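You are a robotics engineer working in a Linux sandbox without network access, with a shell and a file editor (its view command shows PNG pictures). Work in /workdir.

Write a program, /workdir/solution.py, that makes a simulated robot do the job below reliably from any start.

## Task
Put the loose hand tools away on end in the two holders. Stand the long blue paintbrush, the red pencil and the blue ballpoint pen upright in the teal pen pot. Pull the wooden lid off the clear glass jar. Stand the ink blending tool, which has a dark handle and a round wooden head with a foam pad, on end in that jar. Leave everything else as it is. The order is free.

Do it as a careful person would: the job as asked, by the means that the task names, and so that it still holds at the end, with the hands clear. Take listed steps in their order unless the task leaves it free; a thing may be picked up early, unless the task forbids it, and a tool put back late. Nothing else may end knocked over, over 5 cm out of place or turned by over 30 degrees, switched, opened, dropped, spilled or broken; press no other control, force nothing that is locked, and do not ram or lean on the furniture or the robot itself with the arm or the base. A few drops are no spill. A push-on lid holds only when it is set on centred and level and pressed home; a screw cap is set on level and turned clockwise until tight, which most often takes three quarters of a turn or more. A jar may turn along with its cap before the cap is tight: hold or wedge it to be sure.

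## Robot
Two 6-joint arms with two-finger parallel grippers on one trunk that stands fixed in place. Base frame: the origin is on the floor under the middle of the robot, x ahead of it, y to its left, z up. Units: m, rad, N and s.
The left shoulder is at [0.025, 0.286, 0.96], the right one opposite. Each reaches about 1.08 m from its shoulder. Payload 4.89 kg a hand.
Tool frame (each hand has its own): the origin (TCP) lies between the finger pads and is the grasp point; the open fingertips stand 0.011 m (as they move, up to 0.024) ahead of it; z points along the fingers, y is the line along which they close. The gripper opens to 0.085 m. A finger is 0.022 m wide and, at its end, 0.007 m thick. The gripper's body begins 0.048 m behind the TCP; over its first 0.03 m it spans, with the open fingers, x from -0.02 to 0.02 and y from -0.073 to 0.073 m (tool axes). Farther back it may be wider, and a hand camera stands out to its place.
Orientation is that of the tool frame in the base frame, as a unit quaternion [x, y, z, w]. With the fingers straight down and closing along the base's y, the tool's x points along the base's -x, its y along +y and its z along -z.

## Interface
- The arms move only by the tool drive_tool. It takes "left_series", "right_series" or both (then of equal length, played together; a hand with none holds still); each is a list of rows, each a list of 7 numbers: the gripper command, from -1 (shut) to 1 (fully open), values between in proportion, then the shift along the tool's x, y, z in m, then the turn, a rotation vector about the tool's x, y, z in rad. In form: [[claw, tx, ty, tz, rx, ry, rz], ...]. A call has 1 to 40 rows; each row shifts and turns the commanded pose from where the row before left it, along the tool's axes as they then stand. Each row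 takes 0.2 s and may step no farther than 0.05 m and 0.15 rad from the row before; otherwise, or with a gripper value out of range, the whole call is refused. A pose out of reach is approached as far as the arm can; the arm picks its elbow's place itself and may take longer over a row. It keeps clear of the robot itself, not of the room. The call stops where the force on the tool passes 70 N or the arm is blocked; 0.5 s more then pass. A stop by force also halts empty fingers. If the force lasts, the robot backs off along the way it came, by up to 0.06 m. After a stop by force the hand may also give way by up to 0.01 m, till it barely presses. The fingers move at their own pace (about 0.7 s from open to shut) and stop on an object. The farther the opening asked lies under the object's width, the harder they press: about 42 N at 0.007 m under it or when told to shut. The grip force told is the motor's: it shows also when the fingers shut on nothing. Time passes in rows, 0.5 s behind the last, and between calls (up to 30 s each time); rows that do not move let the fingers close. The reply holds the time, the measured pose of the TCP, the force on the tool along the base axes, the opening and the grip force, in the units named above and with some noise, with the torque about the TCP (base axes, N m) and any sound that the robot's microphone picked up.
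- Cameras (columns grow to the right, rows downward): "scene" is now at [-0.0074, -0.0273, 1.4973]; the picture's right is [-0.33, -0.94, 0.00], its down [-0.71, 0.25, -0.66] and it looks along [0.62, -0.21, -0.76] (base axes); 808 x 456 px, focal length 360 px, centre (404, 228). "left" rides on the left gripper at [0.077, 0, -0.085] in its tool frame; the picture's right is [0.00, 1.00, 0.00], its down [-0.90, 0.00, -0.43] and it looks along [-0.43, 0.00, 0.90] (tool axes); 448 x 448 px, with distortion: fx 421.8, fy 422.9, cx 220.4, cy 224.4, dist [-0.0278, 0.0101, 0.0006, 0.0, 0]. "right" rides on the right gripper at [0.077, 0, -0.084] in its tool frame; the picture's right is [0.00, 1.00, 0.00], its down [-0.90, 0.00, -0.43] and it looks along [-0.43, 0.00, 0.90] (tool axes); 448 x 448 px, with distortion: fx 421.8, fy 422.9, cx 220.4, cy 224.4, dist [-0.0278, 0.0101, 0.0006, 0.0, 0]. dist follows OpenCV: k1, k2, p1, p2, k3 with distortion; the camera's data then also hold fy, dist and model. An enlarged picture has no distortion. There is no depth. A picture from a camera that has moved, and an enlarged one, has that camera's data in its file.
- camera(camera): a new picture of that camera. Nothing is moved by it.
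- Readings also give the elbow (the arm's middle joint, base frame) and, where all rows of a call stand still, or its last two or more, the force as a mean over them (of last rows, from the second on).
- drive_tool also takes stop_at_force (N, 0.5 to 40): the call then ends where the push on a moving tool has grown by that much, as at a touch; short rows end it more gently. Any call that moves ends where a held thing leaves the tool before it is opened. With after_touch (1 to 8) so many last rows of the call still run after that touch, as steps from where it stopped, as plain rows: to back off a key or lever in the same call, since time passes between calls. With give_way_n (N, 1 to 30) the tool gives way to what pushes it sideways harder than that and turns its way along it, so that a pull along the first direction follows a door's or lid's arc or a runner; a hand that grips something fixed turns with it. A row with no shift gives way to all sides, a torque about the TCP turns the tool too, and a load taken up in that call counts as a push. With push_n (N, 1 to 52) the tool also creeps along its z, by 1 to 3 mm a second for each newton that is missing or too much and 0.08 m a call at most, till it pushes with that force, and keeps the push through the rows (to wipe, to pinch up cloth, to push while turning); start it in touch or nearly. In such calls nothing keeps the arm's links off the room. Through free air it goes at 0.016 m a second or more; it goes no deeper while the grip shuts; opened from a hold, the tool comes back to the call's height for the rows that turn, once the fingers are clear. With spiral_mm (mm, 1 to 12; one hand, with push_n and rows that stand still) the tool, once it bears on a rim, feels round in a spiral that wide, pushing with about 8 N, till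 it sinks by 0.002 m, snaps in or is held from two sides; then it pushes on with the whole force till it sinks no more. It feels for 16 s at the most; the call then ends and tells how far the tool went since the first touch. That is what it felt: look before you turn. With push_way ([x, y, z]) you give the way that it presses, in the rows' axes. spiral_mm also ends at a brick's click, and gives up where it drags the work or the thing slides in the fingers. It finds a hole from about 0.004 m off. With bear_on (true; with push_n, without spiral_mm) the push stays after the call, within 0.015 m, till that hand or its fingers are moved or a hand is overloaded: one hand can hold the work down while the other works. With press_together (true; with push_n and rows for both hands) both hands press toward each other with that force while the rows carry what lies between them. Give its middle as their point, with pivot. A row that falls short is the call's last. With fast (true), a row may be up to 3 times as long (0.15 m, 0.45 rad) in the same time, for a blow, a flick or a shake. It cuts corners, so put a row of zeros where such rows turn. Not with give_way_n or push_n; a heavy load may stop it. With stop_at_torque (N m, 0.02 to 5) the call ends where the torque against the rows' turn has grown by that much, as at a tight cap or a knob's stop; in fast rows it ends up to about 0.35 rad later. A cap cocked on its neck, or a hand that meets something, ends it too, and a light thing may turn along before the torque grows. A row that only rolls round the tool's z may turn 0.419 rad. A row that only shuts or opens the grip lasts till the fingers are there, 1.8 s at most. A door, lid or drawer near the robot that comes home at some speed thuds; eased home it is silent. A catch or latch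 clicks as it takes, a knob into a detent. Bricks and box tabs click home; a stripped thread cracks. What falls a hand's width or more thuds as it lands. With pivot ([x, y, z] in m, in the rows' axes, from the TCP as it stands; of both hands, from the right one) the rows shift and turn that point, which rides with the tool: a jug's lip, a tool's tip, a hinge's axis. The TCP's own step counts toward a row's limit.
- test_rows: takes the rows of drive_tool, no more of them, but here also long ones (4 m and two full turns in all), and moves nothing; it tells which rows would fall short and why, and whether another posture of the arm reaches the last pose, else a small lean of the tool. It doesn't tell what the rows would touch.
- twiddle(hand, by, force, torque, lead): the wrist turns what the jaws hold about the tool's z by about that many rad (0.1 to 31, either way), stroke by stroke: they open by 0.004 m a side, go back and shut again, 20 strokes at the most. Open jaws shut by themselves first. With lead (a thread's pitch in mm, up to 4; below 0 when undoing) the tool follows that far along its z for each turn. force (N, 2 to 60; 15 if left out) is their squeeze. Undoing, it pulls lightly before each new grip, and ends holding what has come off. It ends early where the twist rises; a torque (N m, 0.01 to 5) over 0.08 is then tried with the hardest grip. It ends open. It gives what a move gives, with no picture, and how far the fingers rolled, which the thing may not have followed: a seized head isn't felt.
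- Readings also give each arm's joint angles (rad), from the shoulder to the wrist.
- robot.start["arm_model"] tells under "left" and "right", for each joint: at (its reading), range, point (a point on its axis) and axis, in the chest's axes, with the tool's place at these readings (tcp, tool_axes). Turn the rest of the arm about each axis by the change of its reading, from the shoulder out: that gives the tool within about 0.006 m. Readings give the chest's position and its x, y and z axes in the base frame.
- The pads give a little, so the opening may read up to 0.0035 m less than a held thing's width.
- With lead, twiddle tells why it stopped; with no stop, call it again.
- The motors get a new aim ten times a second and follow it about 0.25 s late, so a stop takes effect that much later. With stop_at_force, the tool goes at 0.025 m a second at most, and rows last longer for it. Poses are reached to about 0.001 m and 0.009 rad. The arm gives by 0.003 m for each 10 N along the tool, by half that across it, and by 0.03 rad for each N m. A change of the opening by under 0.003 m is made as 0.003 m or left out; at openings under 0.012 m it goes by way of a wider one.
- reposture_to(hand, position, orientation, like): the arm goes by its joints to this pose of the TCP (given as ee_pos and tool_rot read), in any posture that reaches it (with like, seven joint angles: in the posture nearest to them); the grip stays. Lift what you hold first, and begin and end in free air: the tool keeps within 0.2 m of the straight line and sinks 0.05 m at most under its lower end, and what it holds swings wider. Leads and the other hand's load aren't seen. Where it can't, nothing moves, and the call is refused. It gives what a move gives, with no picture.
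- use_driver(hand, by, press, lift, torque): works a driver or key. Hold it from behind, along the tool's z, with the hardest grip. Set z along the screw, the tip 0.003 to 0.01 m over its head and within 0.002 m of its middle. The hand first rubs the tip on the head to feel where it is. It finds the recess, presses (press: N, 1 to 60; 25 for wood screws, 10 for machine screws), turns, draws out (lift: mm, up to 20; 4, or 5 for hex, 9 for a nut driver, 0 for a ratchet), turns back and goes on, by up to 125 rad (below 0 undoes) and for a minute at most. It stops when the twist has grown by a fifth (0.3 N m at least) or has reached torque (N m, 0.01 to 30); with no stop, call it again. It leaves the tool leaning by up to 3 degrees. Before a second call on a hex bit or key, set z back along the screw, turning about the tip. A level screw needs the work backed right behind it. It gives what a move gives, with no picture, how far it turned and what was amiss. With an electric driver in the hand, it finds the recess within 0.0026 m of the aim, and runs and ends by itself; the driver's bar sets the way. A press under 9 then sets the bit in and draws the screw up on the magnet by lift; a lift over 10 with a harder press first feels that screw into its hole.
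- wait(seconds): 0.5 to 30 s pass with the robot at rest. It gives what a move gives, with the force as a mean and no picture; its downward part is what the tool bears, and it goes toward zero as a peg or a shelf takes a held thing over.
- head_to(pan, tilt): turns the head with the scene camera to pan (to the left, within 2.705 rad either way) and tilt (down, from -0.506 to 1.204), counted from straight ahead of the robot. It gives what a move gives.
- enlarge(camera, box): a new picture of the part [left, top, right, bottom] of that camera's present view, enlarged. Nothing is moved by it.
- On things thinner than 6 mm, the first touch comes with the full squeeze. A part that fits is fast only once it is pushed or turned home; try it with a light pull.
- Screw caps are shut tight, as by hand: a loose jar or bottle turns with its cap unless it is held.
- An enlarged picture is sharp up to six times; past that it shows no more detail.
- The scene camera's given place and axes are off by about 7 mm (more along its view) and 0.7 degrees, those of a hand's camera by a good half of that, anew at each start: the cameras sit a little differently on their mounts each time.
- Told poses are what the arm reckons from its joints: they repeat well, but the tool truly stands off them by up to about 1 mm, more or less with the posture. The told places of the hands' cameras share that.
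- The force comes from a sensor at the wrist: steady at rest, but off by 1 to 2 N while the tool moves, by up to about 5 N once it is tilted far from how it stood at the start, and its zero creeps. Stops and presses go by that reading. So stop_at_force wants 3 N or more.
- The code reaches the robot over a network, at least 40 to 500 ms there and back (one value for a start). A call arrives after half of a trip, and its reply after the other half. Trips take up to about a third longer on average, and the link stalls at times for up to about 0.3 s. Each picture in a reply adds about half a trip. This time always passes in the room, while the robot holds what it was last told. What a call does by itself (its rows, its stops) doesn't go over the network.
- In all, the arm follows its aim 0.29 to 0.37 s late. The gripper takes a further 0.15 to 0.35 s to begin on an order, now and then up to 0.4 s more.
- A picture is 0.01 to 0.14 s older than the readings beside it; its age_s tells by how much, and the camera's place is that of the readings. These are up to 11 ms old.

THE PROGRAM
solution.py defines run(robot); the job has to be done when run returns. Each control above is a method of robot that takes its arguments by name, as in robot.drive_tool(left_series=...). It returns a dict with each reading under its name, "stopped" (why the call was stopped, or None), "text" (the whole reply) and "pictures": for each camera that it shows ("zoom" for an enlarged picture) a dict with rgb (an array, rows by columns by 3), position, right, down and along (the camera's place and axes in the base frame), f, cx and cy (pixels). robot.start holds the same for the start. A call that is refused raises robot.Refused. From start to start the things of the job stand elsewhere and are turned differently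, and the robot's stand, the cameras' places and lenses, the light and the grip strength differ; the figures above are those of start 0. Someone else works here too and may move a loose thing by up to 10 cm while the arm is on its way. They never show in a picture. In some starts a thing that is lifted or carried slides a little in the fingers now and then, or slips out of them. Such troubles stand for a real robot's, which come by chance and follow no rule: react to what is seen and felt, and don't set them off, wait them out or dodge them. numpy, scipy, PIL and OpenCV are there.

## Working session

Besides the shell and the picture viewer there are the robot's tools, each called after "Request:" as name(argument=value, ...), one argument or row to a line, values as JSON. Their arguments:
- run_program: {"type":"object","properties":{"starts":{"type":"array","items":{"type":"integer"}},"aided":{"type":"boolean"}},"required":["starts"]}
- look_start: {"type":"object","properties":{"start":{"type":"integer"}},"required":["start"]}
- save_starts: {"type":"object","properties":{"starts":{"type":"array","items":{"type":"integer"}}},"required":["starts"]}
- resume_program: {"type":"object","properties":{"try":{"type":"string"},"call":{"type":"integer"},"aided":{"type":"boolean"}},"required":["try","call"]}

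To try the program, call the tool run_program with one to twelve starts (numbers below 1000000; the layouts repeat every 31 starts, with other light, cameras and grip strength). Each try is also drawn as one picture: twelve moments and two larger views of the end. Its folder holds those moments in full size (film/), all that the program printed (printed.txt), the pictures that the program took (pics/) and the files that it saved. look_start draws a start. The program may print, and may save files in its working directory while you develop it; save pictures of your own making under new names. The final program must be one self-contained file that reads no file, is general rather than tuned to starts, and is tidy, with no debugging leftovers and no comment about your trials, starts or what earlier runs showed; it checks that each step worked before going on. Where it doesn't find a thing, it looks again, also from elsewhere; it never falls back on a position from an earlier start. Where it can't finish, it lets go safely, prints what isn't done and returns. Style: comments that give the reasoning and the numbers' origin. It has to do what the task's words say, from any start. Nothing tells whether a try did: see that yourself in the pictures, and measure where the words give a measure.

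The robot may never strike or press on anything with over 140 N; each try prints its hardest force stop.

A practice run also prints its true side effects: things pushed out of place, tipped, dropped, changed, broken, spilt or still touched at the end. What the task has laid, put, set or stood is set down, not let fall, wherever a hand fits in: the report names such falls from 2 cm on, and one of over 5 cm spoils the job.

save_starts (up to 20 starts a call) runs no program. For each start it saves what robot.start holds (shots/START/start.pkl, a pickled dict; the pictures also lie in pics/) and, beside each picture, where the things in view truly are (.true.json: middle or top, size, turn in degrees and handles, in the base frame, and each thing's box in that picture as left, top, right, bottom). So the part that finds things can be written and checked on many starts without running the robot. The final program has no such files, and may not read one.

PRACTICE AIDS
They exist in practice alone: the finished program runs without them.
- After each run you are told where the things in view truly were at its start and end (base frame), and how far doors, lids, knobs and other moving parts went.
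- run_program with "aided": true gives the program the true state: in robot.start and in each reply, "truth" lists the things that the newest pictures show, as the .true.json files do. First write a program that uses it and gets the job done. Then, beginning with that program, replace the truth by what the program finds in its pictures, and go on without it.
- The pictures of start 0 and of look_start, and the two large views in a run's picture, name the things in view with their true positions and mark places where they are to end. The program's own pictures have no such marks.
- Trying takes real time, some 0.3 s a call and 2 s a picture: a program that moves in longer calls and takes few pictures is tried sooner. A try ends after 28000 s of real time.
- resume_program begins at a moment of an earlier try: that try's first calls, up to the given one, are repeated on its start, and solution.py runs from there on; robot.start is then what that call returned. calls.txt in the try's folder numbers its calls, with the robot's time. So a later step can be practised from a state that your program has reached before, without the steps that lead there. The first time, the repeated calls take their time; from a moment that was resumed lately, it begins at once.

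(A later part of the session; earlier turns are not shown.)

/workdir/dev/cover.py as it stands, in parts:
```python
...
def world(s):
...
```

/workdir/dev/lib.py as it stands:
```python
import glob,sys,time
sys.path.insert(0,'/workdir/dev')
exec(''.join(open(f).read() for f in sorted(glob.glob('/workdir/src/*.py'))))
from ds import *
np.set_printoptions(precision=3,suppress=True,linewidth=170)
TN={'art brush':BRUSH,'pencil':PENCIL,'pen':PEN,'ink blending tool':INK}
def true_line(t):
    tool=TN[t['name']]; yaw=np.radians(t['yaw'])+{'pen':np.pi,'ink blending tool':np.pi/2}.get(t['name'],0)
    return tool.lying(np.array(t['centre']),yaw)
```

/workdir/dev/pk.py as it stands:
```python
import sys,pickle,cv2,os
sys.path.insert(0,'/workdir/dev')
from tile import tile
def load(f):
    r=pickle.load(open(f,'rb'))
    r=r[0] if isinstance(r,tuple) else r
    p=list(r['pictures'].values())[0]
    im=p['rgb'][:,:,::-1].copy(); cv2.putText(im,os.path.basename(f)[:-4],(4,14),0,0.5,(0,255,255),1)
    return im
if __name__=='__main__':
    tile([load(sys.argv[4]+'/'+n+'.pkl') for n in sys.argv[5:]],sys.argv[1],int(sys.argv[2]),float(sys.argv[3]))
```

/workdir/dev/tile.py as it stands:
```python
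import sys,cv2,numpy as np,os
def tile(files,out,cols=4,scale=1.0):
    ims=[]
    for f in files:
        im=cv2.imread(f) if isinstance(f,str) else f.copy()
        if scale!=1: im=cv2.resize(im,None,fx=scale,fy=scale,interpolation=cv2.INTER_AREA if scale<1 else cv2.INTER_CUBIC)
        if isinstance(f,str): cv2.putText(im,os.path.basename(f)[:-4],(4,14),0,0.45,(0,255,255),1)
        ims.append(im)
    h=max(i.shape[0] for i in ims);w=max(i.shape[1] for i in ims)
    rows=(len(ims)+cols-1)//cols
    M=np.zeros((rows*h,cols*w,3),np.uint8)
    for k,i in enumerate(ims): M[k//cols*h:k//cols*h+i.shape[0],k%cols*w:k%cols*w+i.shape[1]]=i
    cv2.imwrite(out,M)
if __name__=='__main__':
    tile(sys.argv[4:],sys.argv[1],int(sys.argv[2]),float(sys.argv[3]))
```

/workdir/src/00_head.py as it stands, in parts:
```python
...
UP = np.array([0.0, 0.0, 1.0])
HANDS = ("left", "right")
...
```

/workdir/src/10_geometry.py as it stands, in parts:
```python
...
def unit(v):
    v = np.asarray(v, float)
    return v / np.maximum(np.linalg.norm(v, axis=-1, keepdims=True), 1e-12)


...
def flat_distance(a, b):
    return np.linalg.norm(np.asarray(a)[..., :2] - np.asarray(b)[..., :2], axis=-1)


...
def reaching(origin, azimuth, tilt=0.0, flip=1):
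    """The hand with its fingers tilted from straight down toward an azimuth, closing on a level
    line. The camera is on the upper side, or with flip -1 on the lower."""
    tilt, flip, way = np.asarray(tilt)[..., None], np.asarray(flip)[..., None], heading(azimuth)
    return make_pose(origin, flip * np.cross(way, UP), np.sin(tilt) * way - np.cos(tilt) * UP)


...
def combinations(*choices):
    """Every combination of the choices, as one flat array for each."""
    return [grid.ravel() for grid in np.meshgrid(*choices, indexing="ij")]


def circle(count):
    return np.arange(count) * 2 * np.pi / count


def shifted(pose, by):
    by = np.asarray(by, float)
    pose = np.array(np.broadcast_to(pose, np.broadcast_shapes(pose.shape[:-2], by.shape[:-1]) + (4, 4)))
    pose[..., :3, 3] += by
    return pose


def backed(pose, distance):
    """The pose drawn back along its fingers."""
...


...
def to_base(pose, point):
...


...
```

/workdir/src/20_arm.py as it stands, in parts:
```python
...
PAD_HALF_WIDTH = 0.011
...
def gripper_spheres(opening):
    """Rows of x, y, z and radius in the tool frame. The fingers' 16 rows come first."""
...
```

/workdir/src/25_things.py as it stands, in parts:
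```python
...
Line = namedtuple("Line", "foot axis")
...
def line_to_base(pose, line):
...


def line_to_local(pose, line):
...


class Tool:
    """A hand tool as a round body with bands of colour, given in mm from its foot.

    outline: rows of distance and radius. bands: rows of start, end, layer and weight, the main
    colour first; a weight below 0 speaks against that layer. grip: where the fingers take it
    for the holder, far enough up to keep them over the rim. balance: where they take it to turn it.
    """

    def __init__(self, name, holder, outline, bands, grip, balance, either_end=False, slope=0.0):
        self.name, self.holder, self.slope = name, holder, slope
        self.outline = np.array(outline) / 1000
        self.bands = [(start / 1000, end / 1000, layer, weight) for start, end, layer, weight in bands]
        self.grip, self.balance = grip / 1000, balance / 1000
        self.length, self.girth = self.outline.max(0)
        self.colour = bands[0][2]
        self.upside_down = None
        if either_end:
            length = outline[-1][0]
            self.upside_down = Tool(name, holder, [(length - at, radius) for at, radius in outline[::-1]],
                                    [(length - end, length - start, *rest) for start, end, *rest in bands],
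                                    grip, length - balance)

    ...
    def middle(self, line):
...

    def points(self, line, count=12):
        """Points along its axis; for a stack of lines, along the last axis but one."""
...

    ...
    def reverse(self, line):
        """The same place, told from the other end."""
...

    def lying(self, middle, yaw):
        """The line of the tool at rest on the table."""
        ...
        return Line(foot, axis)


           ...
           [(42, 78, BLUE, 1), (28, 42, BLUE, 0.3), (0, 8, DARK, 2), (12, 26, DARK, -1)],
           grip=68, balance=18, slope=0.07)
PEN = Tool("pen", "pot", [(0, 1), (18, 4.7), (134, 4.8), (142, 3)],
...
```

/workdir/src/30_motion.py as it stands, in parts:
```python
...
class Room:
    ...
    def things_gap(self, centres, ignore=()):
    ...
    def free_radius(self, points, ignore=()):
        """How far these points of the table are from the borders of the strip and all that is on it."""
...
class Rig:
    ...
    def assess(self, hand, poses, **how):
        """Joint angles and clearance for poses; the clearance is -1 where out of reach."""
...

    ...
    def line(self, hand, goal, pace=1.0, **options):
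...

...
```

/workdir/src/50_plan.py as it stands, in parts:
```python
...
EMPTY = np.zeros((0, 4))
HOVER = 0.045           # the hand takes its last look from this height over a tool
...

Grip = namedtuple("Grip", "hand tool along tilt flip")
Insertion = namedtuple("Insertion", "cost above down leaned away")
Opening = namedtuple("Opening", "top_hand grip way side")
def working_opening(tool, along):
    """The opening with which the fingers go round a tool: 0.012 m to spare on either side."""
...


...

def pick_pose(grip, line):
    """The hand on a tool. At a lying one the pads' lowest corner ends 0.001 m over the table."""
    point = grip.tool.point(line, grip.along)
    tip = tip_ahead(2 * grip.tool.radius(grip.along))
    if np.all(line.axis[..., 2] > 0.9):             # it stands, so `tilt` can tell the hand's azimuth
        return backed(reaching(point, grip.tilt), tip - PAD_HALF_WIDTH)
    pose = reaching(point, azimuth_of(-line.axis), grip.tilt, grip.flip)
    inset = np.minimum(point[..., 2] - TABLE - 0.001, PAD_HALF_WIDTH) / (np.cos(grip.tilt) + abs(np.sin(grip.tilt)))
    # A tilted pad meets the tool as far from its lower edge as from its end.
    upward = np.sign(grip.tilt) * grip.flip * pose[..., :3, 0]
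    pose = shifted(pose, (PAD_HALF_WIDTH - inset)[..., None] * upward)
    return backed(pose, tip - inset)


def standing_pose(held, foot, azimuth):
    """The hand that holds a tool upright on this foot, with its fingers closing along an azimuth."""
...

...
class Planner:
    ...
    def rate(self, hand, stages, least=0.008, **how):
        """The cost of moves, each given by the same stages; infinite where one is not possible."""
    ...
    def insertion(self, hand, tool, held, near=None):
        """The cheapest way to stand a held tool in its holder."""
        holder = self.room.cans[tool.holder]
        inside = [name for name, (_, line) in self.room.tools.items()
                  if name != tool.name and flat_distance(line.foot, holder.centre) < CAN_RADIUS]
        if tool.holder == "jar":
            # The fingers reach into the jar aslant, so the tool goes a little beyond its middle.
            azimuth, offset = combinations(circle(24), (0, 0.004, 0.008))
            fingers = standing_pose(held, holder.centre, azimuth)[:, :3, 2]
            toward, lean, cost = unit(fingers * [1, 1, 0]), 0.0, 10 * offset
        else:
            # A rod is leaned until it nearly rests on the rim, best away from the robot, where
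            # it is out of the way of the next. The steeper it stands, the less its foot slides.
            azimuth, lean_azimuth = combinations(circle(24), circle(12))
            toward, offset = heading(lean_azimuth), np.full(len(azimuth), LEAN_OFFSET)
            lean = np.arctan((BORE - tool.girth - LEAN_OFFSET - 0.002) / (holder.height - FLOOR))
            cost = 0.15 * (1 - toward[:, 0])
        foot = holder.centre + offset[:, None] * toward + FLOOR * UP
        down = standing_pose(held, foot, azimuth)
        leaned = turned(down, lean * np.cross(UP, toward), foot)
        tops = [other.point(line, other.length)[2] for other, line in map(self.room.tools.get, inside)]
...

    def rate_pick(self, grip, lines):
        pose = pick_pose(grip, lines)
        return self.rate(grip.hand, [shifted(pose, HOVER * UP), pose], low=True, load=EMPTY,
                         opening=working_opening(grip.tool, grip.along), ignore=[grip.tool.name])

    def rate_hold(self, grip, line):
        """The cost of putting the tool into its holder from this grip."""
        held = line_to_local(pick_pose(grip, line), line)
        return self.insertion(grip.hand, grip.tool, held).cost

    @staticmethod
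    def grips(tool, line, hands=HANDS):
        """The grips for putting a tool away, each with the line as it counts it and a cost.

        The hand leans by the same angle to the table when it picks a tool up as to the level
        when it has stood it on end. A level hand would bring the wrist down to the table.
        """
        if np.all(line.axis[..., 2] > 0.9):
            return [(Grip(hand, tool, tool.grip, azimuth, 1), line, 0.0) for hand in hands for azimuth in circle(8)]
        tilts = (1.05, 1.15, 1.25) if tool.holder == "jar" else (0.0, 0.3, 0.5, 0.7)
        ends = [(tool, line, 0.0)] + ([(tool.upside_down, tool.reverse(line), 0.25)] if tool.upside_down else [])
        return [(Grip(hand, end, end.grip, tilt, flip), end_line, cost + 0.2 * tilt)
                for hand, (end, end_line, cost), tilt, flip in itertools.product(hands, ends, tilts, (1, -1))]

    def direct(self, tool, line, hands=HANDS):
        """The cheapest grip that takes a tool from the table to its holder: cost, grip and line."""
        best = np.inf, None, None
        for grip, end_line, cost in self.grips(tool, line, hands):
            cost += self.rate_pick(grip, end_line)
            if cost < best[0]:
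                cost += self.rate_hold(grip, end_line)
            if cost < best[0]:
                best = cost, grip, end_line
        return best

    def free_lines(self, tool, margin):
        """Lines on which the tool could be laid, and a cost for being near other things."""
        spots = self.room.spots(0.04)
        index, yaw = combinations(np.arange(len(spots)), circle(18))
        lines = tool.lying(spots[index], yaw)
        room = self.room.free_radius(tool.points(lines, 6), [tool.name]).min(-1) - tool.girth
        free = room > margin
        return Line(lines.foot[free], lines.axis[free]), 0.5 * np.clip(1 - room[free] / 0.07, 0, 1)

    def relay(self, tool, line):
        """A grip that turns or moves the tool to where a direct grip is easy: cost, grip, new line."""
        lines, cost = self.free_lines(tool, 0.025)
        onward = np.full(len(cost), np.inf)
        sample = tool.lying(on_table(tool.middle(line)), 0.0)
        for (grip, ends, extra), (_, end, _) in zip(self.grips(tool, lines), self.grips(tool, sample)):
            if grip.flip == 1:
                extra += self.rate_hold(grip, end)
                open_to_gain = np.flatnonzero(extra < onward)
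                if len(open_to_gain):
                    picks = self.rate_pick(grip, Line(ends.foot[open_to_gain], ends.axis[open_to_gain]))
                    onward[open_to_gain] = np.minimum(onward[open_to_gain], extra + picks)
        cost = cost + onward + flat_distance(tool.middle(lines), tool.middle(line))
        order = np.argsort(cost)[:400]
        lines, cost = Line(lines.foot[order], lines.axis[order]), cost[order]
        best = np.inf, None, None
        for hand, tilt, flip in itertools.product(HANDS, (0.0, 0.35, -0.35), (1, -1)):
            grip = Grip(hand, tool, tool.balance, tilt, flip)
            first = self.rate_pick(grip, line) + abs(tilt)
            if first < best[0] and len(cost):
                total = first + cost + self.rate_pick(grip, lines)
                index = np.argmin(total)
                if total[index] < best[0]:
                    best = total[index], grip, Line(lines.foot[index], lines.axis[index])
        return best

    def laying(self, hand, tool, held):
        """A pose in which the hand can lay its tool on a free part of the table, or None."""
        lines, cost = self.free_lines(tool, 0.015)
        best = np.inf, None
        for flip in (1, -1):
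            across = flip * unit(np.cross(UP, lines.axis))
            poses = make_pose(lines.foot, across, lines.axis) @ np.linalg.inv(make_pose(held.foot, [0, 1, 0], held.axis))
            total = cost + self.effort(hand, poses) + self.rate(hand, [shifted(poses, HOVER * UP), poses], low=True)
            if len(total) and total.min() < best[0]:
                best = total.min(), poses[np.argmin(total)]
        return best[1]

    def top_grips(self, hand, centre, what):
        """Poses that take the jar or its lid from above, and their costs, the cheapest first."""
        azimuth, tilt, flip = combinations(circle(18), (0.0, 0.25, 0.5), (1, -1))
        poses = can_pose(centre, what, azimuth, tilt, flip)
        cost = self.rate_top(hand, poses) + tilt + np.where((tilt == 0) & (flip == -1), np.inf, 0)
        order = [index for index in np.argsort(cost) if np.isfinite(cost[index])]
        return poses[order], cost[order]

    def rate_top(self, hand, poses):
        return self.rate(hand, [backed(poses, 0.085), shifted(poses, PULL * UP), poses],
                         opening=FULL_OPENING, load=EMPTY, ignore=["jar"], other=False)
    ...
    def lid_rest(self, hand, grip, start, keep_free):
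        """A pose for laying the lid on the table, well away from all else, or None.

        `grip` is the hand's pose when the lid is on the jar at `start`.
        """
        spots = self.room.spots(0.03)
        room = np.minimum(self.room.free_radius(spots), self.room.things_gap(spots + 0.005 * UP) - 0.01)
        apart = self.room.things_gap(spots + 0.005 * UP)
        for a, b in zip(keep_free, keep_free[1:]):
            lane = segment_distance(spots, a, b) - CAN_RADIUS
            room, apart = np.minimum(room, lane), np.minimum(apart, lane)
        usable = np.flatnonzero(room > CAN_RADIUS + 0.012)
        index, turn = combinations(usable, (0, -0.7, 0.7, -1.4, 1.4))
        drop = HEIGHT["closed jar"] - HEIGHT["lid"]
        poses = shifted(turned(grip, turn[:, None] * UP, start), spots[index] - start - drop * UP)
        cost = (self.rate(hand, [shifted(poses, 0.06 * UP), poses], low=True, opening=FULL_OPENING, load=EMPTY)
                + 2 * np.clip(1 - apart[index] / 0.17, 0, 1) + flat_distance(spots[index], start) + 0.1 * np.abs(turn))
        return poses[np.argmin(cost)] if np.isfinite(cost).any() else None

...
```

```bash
        else: room.cans['lid']=Can(on_table(rest[:3,3]),0.026,-1); out+=' lid %.2f'%flat_distance(rest[:3,3],spot)
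        if len(o.way)>1 and pl.jar_move(spot,home) is None: out+=' NO RETURN'
    room.cans['jar']=Can(home,0.094,BORE); out+=' %.0fs'%(time.time()-t0)
    for tool in TOOLS:
        if tool.name not in room.tools: continue
        t0=time.time(); line=room.tools[tool.name][1]; c,g,l=pl.direct(tool,line); out+=' |%s %.1f'%(tool.name[:4],c)
        if c>2.6:
            c2,g2,l2=pl.relay(tool,line); out+=' relay %.1f'%c2
            if c2+0.7<c: room.tools[tool.name]=(tool,l2); c,g,l=pl.direct(tool,l2); out+=' %s>%.1f'%(g2.hand[0],c)
        if g is None: out+=' FAIL'; continue
        held=line_to_local(pick_pose(g,l),l); ins=pl.insertion(g.hand,g.tool,held)
        gap=rig.assess(g.hand,ins.down[None],opening=release_opening(tool),ignore=[tool.name])[1][0]
        out+=' %s%s t%.1f%s g%.0f %.0fs'%(g.hand[0],'R'*(g.tool is not tool),g.tilt,'-'*(g.flip<0),gap*1000,time.time()-t0)
        room.tools[tool.name]=(g.tool,line_to_base(ins.leaned,held))
    return out
if __name__=='__main__':
    import multiprocessing as mp
    with mp.Pool(2) as p:
        for o in p.imap(main,[int(a) for a in sys.argv[1:]] or range(31)): print(o,flush=True)
E
export OMP_NUM_THREADS=1 OPENBLAS_NUM_THREADS=1; time python3 dev/cover.py
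```

```text
 0 top l carry 0.00 tilt 14 lid 0.69 1s |ink  inf relay inf FAIL |pen 0.3 r t0.7 g22 1s |penc 0.3 l t0.3 g38 1s |pain 0.5 l t0.3 g22 0s
 1 top l carry 0.00 tilt 29 lid 0.72 1s |ink  inf relay inf FAIL |pen 0.4 r t0.5 g20 0s |penc 0.5 lR t0.3 g38 0s |pain 0.4 l t0.3 g22 0s
 2 top l carry 0.00 tilt 14 lid 0.61 0s |ink  inf relay inf FAIL |pen 0.3 r t0.7 g19 0s |penc 0.3 l t0.3 g36 1s |pain 0.6 l t0.5 g16 0s
 3 top r carry 0.19 tilt  0 lid 0.38 1s |ink  inf relay inf FAIL |pen 0.5 r t0.0 g10 0s |penc 0.2 l t0.3 g35 1s |pain 0.6 l t0.3 g29 0s
 4 top r carry 0.16 tilt  0 lid 0.50 1s |ink  inf relay inf FAIL |pen 0.6 r t0.3 g18 0s |penc 0.3 l t0.3 g38 0s |pain 1.0 l t0.0 g7 0s
 5 top l carry 0.00 tilt 14 lid 0.53 1s |ink  inf relay inf FAIL |pen 0.3 r t0.7 g22 1s |penc 0.2 l t0.0 g33 0s |pain 0.4 r t0.3 g27 0s
 6 top l carry 0.00 tilt 14 lid 0.47 1s |ink  inf relay inf FAIL |pen 0.3 r t0.7 g22 0s |penc 0.3 l t0.3 g38 1s |pain 0.4 l t0.3 g22 1s
 7 top l carry 0.00 tilt  0 lid 0.36 1s |ink  inf relay inf FAIL |pen 0.4 r t0.5- g20 0s |penc 0.5 rR t0.5 g31 1s |pain 0.4 r t0.5 g27 1s
 8 top l carry 0.00 tilt 14 lid 0.15 1s |ink  inf relay inf FAIL |pen 0.4 r t0.7 g22 1s |penc 0.3 l t0.3 g38 1s |pain 0.8 l t0.0 g16 0s
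 9 top r carry 0.29 tilt  0 lid 0.72 1s |ink  inf relay inf FAIL |pen 0.3 r t0.7 g22 1s |penc 0.3 l t0.3 g38 0s |pain 0.7 l t0.0 g20 0s
10 top r carry 0.00 tilt  0 lid 0.20 1s |ink  inf relay inf FAIL |pen 0.3 r t0.7 g22 1s |penc 0.3 l t0.3 g38 0s |pain 0.3 r t0.5 g27 1s
11 top r carry 0.50 tilt  0 lid 0.68 1s |ink  inf relay inf FAIL |pen 0.6 rR t0.7 g22 1s |penc 0.3 r t0.3 g38 1s |pain 0.4 l t0.5 g24 1s
12 top l carry 0.00 tilt 14 lid 0.28 1s |ink  inf relay inf FAIL |pen 0.3 r t0.7- g22 1s |penc 0.2 l t0.3 g35 0s |pain 0.8 l t0.0 g32 0s
13 top l carry 0.00 tilt 29 lid 0.22 1s |ink  inf relay inf FAIL |pen 0.3 r t0.7 g22 1s |penc 0.6 rR t0.3 g38 1s |pain 0.5 l t0.3 g27 0s
14 top l carry 0.00 tilt 14 lid 0.19 1s |ink  inf relay inf FAIL |pen 0.3 r t0.7 g22 0s |penc 0.3 l t0.5 g24 0s |pain 1.6 l t0.0 g19 0s
15 top r carry 0.40 tilt  0 lid 0.63 1s |ink  inf relay inf FAIL |pen 0.3 r t0.7 g22 1s |penc 0.5 lR t0.3 g38 1s |pain 0.3 r t0.3 g29 1s
16 top r carry 0.59 tilt  0 lid 0.79 2s |ink  inf relay inf FAIL |pen 0.3 r t0.7 g22 1s |penc 0.5 r t0.3 g38 0s |pain 0.4 r t0.3 g29 0s
17 top r carry 0.60 tilt  0 lid 0.76 1s |ink  inf relay inf FAIL |pen 0.3 r t0.7 g22 1s |penc 0.3 l t0.3 g38 1s |pain 0.9 l t0.0 g20 0s
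18 top r carry 0.42 tilt  0 lid 0.44 1s |ink  inf relay inf FAIL |pen 0.5 r t0.3 g18 1s |penc 0.3 l t0.3 g38 1s |pain 0.4 l t0.3 g22 0s
19 top l carry 0.00 tilt 14 lid 0.17 1s |ink  inf relay inf FAIL |pen 0.4 r t0.7 g22 0s |penc 0.2 l t0.3 g31 1s |pain 0.6 l t0.5- g24 0s
20 top r carry 0.39 tilt 14 lid 0.60 2s |ink  inf relay inf FAIL |pen 0.3 r t0.7 g22 1s |penc 0.3 l t0.3 g38 0s |pain 0.4 l t0.3 g22 0s
21 top l carry 0.00 tilt 29 lid 0.63 0s |ink  inf relay inf FAIL |pen 0.4 r t0.7 g22 0s |penc 0.3 l t0.3 g35 1s |pain 0.9 l t0.0 g20 0s
22 top l carry 0.00 tilt 14 lid 0.27 1s |ink  inf relay inf FAIL |pen 0.3 r t0.7 g21 1s |penc 0.6 rR t0.5 g31 1s |pain 0.9 l t0.0 g16 0s
23 top l carry 0.00 tilt 29 lid 0.39 1s |ink  inf relay inf FAIL |pen 0.3 r t0.7 g22 1s |penc 0.3 l t0.3 g38 1s |pain 0.8 l t0.0 g18 0s
24 top r carry 0.22 tilt  0 lid 0.29 1s |ink  inf relay inf FAIL |pen 0.5 r t0.0 g11 0s |penc 0.3 l t0.0 g31 0s |pain 0.9 r t0.5 g30 0s
25 top r carry 0.60 tilt  0 lid 0.79 1s |ink  inf relay inf FAIL |pen 0.3 r t0.7 g22 1s |penc 0.5 r t0.3 g38 1s |pain 0.4 l t0.0 g20 1s
26 top l carry 0.00 tilt 29 lid 0.34 1s |ink  inf relay inf FAIL |pen 0.4 r t0.5 g20 1s |penc 0.3 l t0.0 g38 0s |pain 0.3 l t0.3 g33 1s
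27 top l carry 0.00 tilt  0 lid 0.32 1s |ink  inf relay inf FAIL |pen 0.3 r t0.7- g22 0s |penc 0.2 l t0.3 g38 0s |pain inf relay 1.4 l>0.4 l t0.3 g22 1s
28 top r carry 0.53 tilt 14 lid 0.71 2s |ink  inf relay inf FAIL |pen 0.5 r t0.7- g22 0s |penc 0.5 rR t0.7- g36 0s |pain inf relay 1.5 l>0.4 r t0.3 g34 1s
29 top l carry 0.00 tilt 29 lid 0.19 1s |ink  inf relay inf FAIL |pen 0.3 r t0.7 g22 0s |penc 0.3 l t0.3 g38 0s |pain 0.6 l t0.3 g22 0s
30 top r carry 0.15 tilt 14 lid 0.26 1s |ink  inf relay inf FAIL |pen 0.3 r t0.7 g22 1s |penc 0.3 l t0.0 g38 0s |pain 0.3 l t0.3 g27 0s
real	0m43.698s
user	1m18.006s
sys	0m4.194s
```

```bash
cd /workdir && cat > dev/t3.py <<'E'
exec(open('/workdir/dev/cover.py').read().split("def main")[0])
room,rig,pl=world(0); home=room.cans['jar'].centre; room.cans['jar']=Can(home,0.094,BORE)
lines,cost=pl.free_lines(INK,0.025); print(len(cost))
for tilt in (0.9,1.05,1.15,1.25,1.35):
    g=Grip('right',INK,INK.grip,tilt,1); c=pl.rate_pick(g,lines); P=pick_pose(g,lines)
    q,gap=rig.assess('right',P,low=True,opening=0.047,ignore=[INK.name])
    l=INK.lying(np.array([0.7,0,0.76]),0.); held=line_to_local(pick_pose(g,l),l)
    print(tilt,'picks',np.isfinite(c).sum(),(gap>-1).sum(),gap.max(),held)
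    for off in (0,0.004,0.008,0.012):
        P=standing_pose(held,home,0.3); P=standing_pose(held,home+off*unit(P[:3,2]*[1,1,0])+FLOOR*UP,0.3)
        S=gripper_spheres(0.0314); gp=room.things_gap(to_base(P,S[:,:3]),[INK.name,'pot'])-S[:,3]
        print('   ',off,gp.min(),S[np.argmin(gp)])
E
python3 dev/t3.py; python3 dev/pk.py view/a.png 3 0.9 runs/008_start31 inkhover inkheld2 inkz
```

```text
1114
0.9 picks 482 621 0.04189744931069651 Line(foot=array([0.042, 0.   , 0.067]), axis=array([-0.675, -0.   , -0.738]))
    0 -0.005103349629263463 [ 0.006  0.032 -0.027  0.014]
    0.004 -0.007724061294956174 [ 0.006  0.032 -0.027  0.014]
    0.008 -0.009787787744590491 [ 0.006  0.032 -0.027  0.014]
    0.012 -0.010633391929303475 [ 0.006  0.032 -0.027  0.014]
1.05 picks 390 565 0.03238330966179438 Line(foot=array([0.034, 0.   , 0.073]), axis=array([-0.557, -0.   , -0.83 ]))
    0 -0.004204307699408716 [ 0.006  0.032 -0.027  0.014]
    0.004 -0.005261384622329585 [ 0.006  0.032 -0.027  0.014]
    0.008 -0.0055436629790893855 [ 0.006  0.032 -0.027  0.014]
    0.012 -0.0055436629790893855 [ 0.006  0.032 -0.027  0.014]
1.15 picks 268 529 0.025789197338934634 Line(foot=array([0.029, 0.   , 0.076]), axis=array([-0.471, -0.   , -0.882]))
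    0 -0.0023434469906747947 [ 0.006  0.032 -0.027  0.014]
    0.004 -0.00261708870970913 [ 0.006 -0.032 -0.027  0.014]
    0.008 -0.00261708870970913 [ 0.006 -0.032 -0.027  0.014]
    0.012 -0.002585876869156673 [ 0.006 -0.032 -0.027  0.014]
1.25 picks 189 475 0.019055159544158793 Line(foot=array([0.023, 0.   , 0.078]), axis=array([-0.381, -0.   , -0.925]))
    0 -0.00014597300119813424 [ 0.006 -0.032 -0.027  0.014]
    0.004 -0.00014597300119813424 [ 0.006 -0.032 -0.027  0.014]
    0.008 -0.00012222745710479405 [ 0.006 -0.032 -0.027  0.014]
    0.012 7.127125737843229e-05 [ 0.006  0.032 -0.027  0.014]
1.35 picks 12 315 0.012225049234310916 Line(foot=array([0.017, 0.   , 0.08 ]), axis=array([-0.287, -0.   , -0.958]))
    0 0.0017935381263386296 [ 0.006 -0.032 -0.027  0.014]
    0.004 0.00182167440506476 [ 0.006  0.032 -0.027  0.014]
    0.008 0.002000806067116027 [ 0.006 -0.032 -0.027  0.014]
    0.012 0.0022395997173872122 [ 0.006 -0.032 -0.027  0.014]
```

View /workdir/view/a.png

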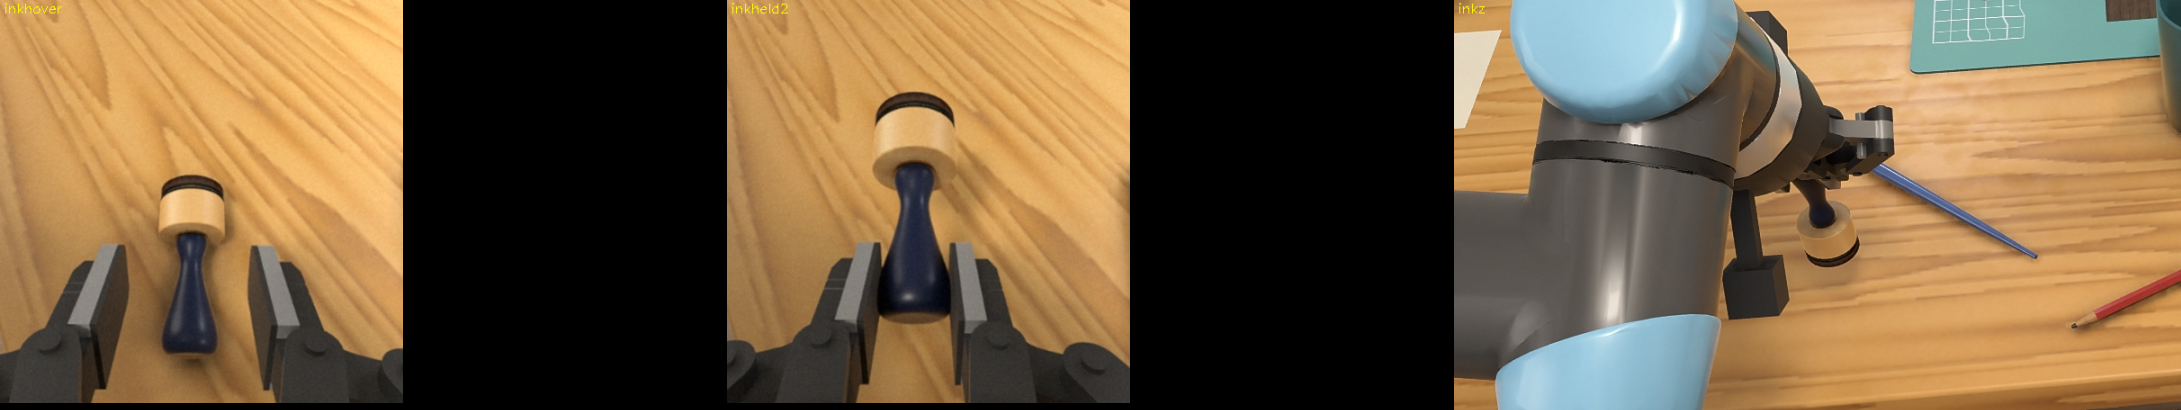

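```bash
cd /workdir && python3 - <<'E'
p='/workdir/src/50_plan.py'; s=open(p).read()
s=s.replace('''Grip = namedtuple("Grip", "hand tool along tilt flip")
''','''# A grip on a lying tool is tilted toward its foot; one on a standing tool, toward `azimuth`.
Grip = namedtuple("Grip", "hand tool along tilt flip azimuth", defaults=[None])
Relay = namedtuple("Relay", "cost grip pose")
''')
s=s.replace('''    if np.all(line.axis[..., 2] > 0.9):             # it stands, so `tilt` can tell the hand's azimuth
        return backed(reaching(point, grip.tilt), tip - PAD_HALF_WIDTH)
''','''    if grip.azimuth is not None:
        return backed(reaching(point, grip.azimuth, grip.tilt, grip.flip), tip - 0.009)
''')
s=s.replace('''def pick_pose(grip, line):''','''def stands(line):
    return bool(np.all(line.axis[..., 2] > 0.7))


def pick_pose(grip, line):''')
a=s.index("        if tool.holder == \"jar\":\n            # The fingers reach"); b=s.index("        else:\n            # A rod is leaned")
s=s[:a]+'''        if tool.holder == "jar":
            # The fingers reach into the jar too. It is they that have to be in its middle.
            azimuth, offset = combinations(circle(24), (0, 0.003, 0.006))
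            fingers = standing_pose(held, holder.centre, azimuth)[:, :3, 2]
            toward, lean, cost = unit(fingers * [1, 1, 0]), 0.0, offset
'''+s[b:]
a=s.index("    @staticmethod\n    def grips"); b=s.index("    def laying(")
s=s[:a]+'''    @staticmethod
    def grips(tool, line, hands=HANDS):
        """The grips for standing a tool on end, each with the line as it counts it and a cost.

        The hand leans by the same angle from the plumb when it picks a lying tool up as from the
        level when it has stood it on end. A level hand would bring the wrist down to the table.
        """
        if stands(line):
            return [(Grip(hand, tool, tool.grip, tilt, flip, azimuth), line, 2 * tilt) for hand, tilt, flip, azimuth
                    in itertools.product(hands, (0.0, 0.12, 0.25), (1, -1), circle(8)) if tilt or flip == 1]
        ends = [(tool, line, 0.0)] + ([(tool.upside_down, tool.reverse(line), 0.25)] if tool.upside_down else [])
        return [(Grip(hand, end, end.grip, tilt, flip), end_line, cost + 0.2 * tilt) for hand, (end, end_line, cost), tilt, flip
                in itertools.product(hands, ends, (0.0, 0.15, 0.3, 0.5, 0.7), (1, -1))]

    def direct(self, tool, line, hands=HANDS):
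        """The cheapest grip that takes a tool from the table to its holder: cost, grip and line.

        The ink tool is shorter than the jar, so only fingers that come from above can put it in.
        """
        best = np.inf, None, None
        if tool.holder == "pot" or stands(line):
            for grip, end_line, cost in self.grips(tool, line, hands):
                cost += self.rate_pick(grip, end_line)
                if cost < best[0]:
                    cost += self.rate_hold(grip, end_line)
                if cost < best[0]:
                    best = cost, grip, end_line
        return best

    def free_lines(self, tool, margin, upright=False):
        """Lines on which the tool could be put on the table, and a cost for being near other things."""
        spots = self.room.spots(0.04)
        index, yaw = combinations(np.arange(len(spots)), circle(18))
        lines = Line(spots, 0 * spots + UP) if upright else tool.lying(spots[index], yaw)
        room = self.room.free_radius(tool.points(lines, 6), [tool.name]).min(-1) - tool.girth
        return part_of(lines, room > margin), 0.5 * np.clip(1 - room[room > margin] / 0.07, 0, 1)

    def onward(self, tool, lines):
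        """For each of these lines, the cost of the best direct grip."""
        best = np.full(len(lines.foot), np.inf)
        for grip, ends, cost in self.grips(tool, lines) if len(best) else ():
            cost += self.rate_hold(grip, part_of(ends, 0))
            hopeful = np.flatnonzero(cost < best)
            if len(hopeful):
                best[hopeful] = np.minimum(best[hopeful], cost + self.rate_pick(grip, part_of(ends, hopeful)))
        return best

    def relay(self, tool, line, hands=HANDS):
        """A grip, and a pose for putting the tool down again where a direct grip is easy.

        A rod is turned and moved as it lies. The ink tool is stood on its foam.
        """
        upright = tool.holder == "jar"
        lines, cost = self.free_lines(tool, 0.025, upright)
        cost = cost + self.onward(tool, lines) + flat_distance(tool.middle(lines), tool.middle(line))
        order = np.argsort(cost)[:60 if upright else 400]
        index, azimuth = combinations(order, circle(18) if upright else [0])
        lines, cost = part_of(lines, index), cost[index]
        if upright:
            grips = [(grip, extra) for grip, _, extra in self.grips(tool, line, hands)]
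        else:
            grips = [(Grip(hand, tool, tool.balance, tilt, flip), abs(tilt))
                     for hand, tilt, flip in itertools.product(hands, (0.0, 0.35, -0.35), (1, -1))]
        best = Relay(np.inf, None, None)
        for grip, first in grips if len(cost) else ():
            first += self.rate_pick(grip, line)
            if first + cost.min() < best.cost:
                held = line_to_local(pick_pose(grip, line), line)
                poses = standing_pose(held, lines.foot, azimuth) if upright else pick_pose(grip, lines)
                total = first + cost + self.rate_touch(grip, poses)
                if total.min() < best.cost:
                    best = Relay(total.min(), grip, poses[np.argmin(total)])
        return best

'''+s[b:]
s=s.replace('''    def rate_pick(self, grip, lines):
        pose = pick_pose(grip, lines)
        return self.rate(grip.hand, [shifted(pose, HOVER * UP), pose], low=True, load=EMPTY,
                         opening=working_opening(grip.tool, grip.along), ignore=[grip.tool.name])
''','''    def rate_touch(self, grip, poses):
        """The cost of going down to these poses at the table, with the fingers round the tool."""
        return self.rate(grip.hand, [shifted(poses, HOVER * UP), poses], low=True, load=EMPTY,
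                         opening=working_opening(grip.tool, grip.along), ignore=[grip.tool.name])

    def rate_pick(self, grip, lines):
        return self.rate_touch(grip, pick_pose(grip, lines))
''')
s=s.replace("+ 2 * np.clip(1 - apart[index] / 0.17, 0, 1) +","+ 2 * np.clip(1 - apart[index] / 0.15, 0, 1) ** 2 +")
open(p,'w').write(s)
p='/workdir/src/25_things.py'; s=open(p).read()
s=s.replace("class Tool:",'''def part_of(lines, index):
    return Line(lines.foot[index], lines.axis[index])


class Tool:''')
s=s.replace("bands, grip, balance, either_end","bands, grip, balance=0, either_end").replace("grip=68, balance=18, slope","grip=68, slope")
open(p,'w').write(s)
p='/workdir/dev/cover.py'; s=open(p).read()
a=s.index("            c2,g2,l2=pl.relay"); b=s.index("        if g is None")
s=s[:a]+'''            rl=pl.relay(tool,line); out+=' relay %.1f'%rl.cost
            if rl.cost+0.7<c:
                l2=line_to_base(rl.pose,line_to_local(pick_pose(rl.grip,line),line))
                room.tools[tool.name]=(tool,l2); c,g,l=pl.direct(tool,l2); out+=' %s t%.1f%s>%.1f'%(rl.grip.hand[0],rl.grip.tilt,'-'*(rl.grip.flip<0),c)
'''+s[b:]
s=s.replace("c>2.6","c>2.2")
open(p,'w').write(s)
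E
export OMP_NUM_THREADS=1 OPENBLAS_NUM_THREADS=1; time python3 dev/cover.py | cut -d'|' -f1,2,5
```

```text
 0 top l carry 0.00 tilt 14 lid 0.45 1s |ink  inf relay 1.3 l t0.5>0.7 r t0.0 g5 4s |pain 0.4 l t0.1 g20 0s
 1 top l carry 0.00 tilt 29 lid 0.72 1s |ink  inf relay 1.2 l t0.3>0.7 r t0.0 g5 4s |pain 0.3 l t0.1 g26 0s
 2 top l carry 0.00 tilt 14 lid 0.36 1s |ink  inf relay 1.3 l t0.1>0.7 r t0.0 g5 3s |pain 0.3 l t0.3 g33 0s
 3 top r carry 0.19 tilt  0 lid 0.35 1s |ink  inf relay 1.2 l t0.3>0.7 r t0.0 g5 2s |pain 0.5 l t0.3 g27 0s
 4 top r carry 0.16 tilt  0 lid 0.18 2s |ink  inf relay 1.2 l t0.3>0.7 r t0.0 g5 2s |pain 1.0 l t0.0 g7 0s
 5 top l carry 0.00 tilt 14 lid 0.48 1s |ink  inf relay 1.2 l t0.3>0.7 r t0.0 g5 3s |pain 0.4 r t0.3 g27 0s
 6 top l carry 0.00 tilt 14 lid 0.15 1s |ink  inf relay 1.3 l t0.3>0.7 r t0.0 g5 3s |pain 0.3 l t0.3 g33 0s
 7 top l carry 0.00 tilt  0 lid 0.36 1s |ink  inf relay 1.3 l t0.3>0.7 l t0.0 g5 3s |pain 0.4 r t0.5 g27 1s
 8 top l carry 0.00 tilt 14 lid 0.15 1s |ink  inf relay 1.1 l t0.5>0.7 r t0.0 g5 3s |pain 0.6 l t0.1 g20 0s
 9 top r carry 0.29 tilt  0 lid 0.29 1s |ink  inf relay 1.3 l t0.3>0.7 r t0.0 g5 2s |pain 0.9 l t0.1 g20 0s
10 top r carry 0.00 tilt  0 lid 0.18 1s |ink  inf relay 1.4 l t0.1>0.7 r t0.0 g5 2s |pain 0.3 l t0.1 g26 1s
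11 top r carry 0.50 tilt  0 lid 0.65 1s |ink  inf relay 0.9 l t0.5>0.7 r t0.0 g5 2s |pain 0.4 l t0.5 g24 1s
12 top l carry 0.00 tilt 14 lid 0.28 1s |ink  inf relay 1.3 l t0.3>0.7 r t0.0 g5 3s |pain 0.8 l t0.0 g32 0s
13 top l carry 0.00 tilt 29 lid 0.22 1s |ink  inf relay 1.2 l t0.3>0.7 r t0.0 g5 2s |pain 0.3 l t0.1 g26 0s
14 top l carry 0.00 tilt 14 lid 0.19 1s |ink  inf relay 1.3 l t0.1>0.7 r t0.0 g5 2s |pain 1.4 l t0.1 g15 0s
15 top r carry 0.40 tilt  0 lid 0.58 1s |ink  inf relay 1.1 l t0.5>0.7 r t0.0 g5 2s |pain 0.3 l t0.3 g33 1s
16 top r carry 0.59 tilt  0 lid 0.16 2s |ink  inf relay 0.9 l t0.5>0.7 r t0.0 g5 2s |pain 0.4 l t0.1 g26 0s
17 top r carry 0.60 tilt  0 lid 0.20 1s |ink  inf relay 1.2 l t0.3>0.7 r t0.0 g5 2s |pain 0.8 l t0.0 g28 0s
18 top r carry 0.42 tilt  0 lid 0.44 1s |ink  inf relay 1.4 l t0.5>0.7 r t0.0 g5 2s |pain 0.3 l t0.1 g26 0s
19 top l carry 0.00 tilt 14 lid 0.17 1s |ink  inf relay 1.3 l t0.3>0.7 r t0.0 g5 3s |pain 0.5 l t0.5- g24 0s
20 top r carry 0.39 tilt 14 lid 0.22 2s |ink  inf relay 1.1 l t0.5>0.7 r t0.0 g5 2s |pain 0.4 l t0.1 g20 0s
21 top l carry 0.00 tilt 29 lid 0.39 0s |ink  inf relay 1.3 l t0.1>0.7 r t0.0 g5 2s |pain 0.9 l t0.0 g20 0s
22 top l carry 0.00 tilt 14 lid 0.27 1s |ink  inf relay 1.3 l t0.3>0.7 r t0.0 g5 3s |pain 0.9 l t0.0 g16 0s
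23 top l carry 0.00 tilt 29 lid 0.16 1s |ink  inf relay 1.0 l t0.5>0.7 r t0.0 g5 2s |pain 0.6 l t0.1 g26 0s
24 top r carry 0.22 tilt  0 lid 0.23 1s |ink  inf relay 1.3 l t0.3>0.7 r t0.0 g5 2s |pain 0.9 r t0.5 g24 0s
25 top r carry 0.60 tilt  0 lid 0.76 0s |ink  inf relay 1.2 l t0.3>0.7 r t0.0 g5 2s |pain 0.4 l t0.0 g20 0s
26 top l carry 0.00 tilt 29 lid 0.34 1s |ink  inf relay 1.3 l t0.1>0.7 r t0.0 g5 2s |pain 0.3 l t0.3 g33 1s
27 top l carry 0.00 tilt  0 lid 0.32 1s |ink  inf relay 1.2 l t0.3>0.7 l t0.0 g5 2s |pain inf relay 1.4 l t-0.3>0.4 l t0.1 g20 2s
28 top r carry 0.53 tilt 14 lid 0.66 2s |ink  inf relay 1.3 l t0.1>0.7 r t0.0 g5 2s |pain inf relay 1.4 l t0.0>0.3 r t0.1 g32 2s
29 top l carry 0.00 tilt 29 lid 0.19 0s |ink  inf relay 1.3 l t0.3>0.7 r t0.0 g5 2s |pain 0.5 l t0.1 g26 0s
30 top r carry 0.15 tilt 14 lid 0.26 1s |ink  inf relay 1.8 l t0.3>1.3 l t0.2- g3 2s |pain 0.3 l t0.3 g27 0s
real	1m19.327s
user	2m22.896s
sys	0m3.055s
```

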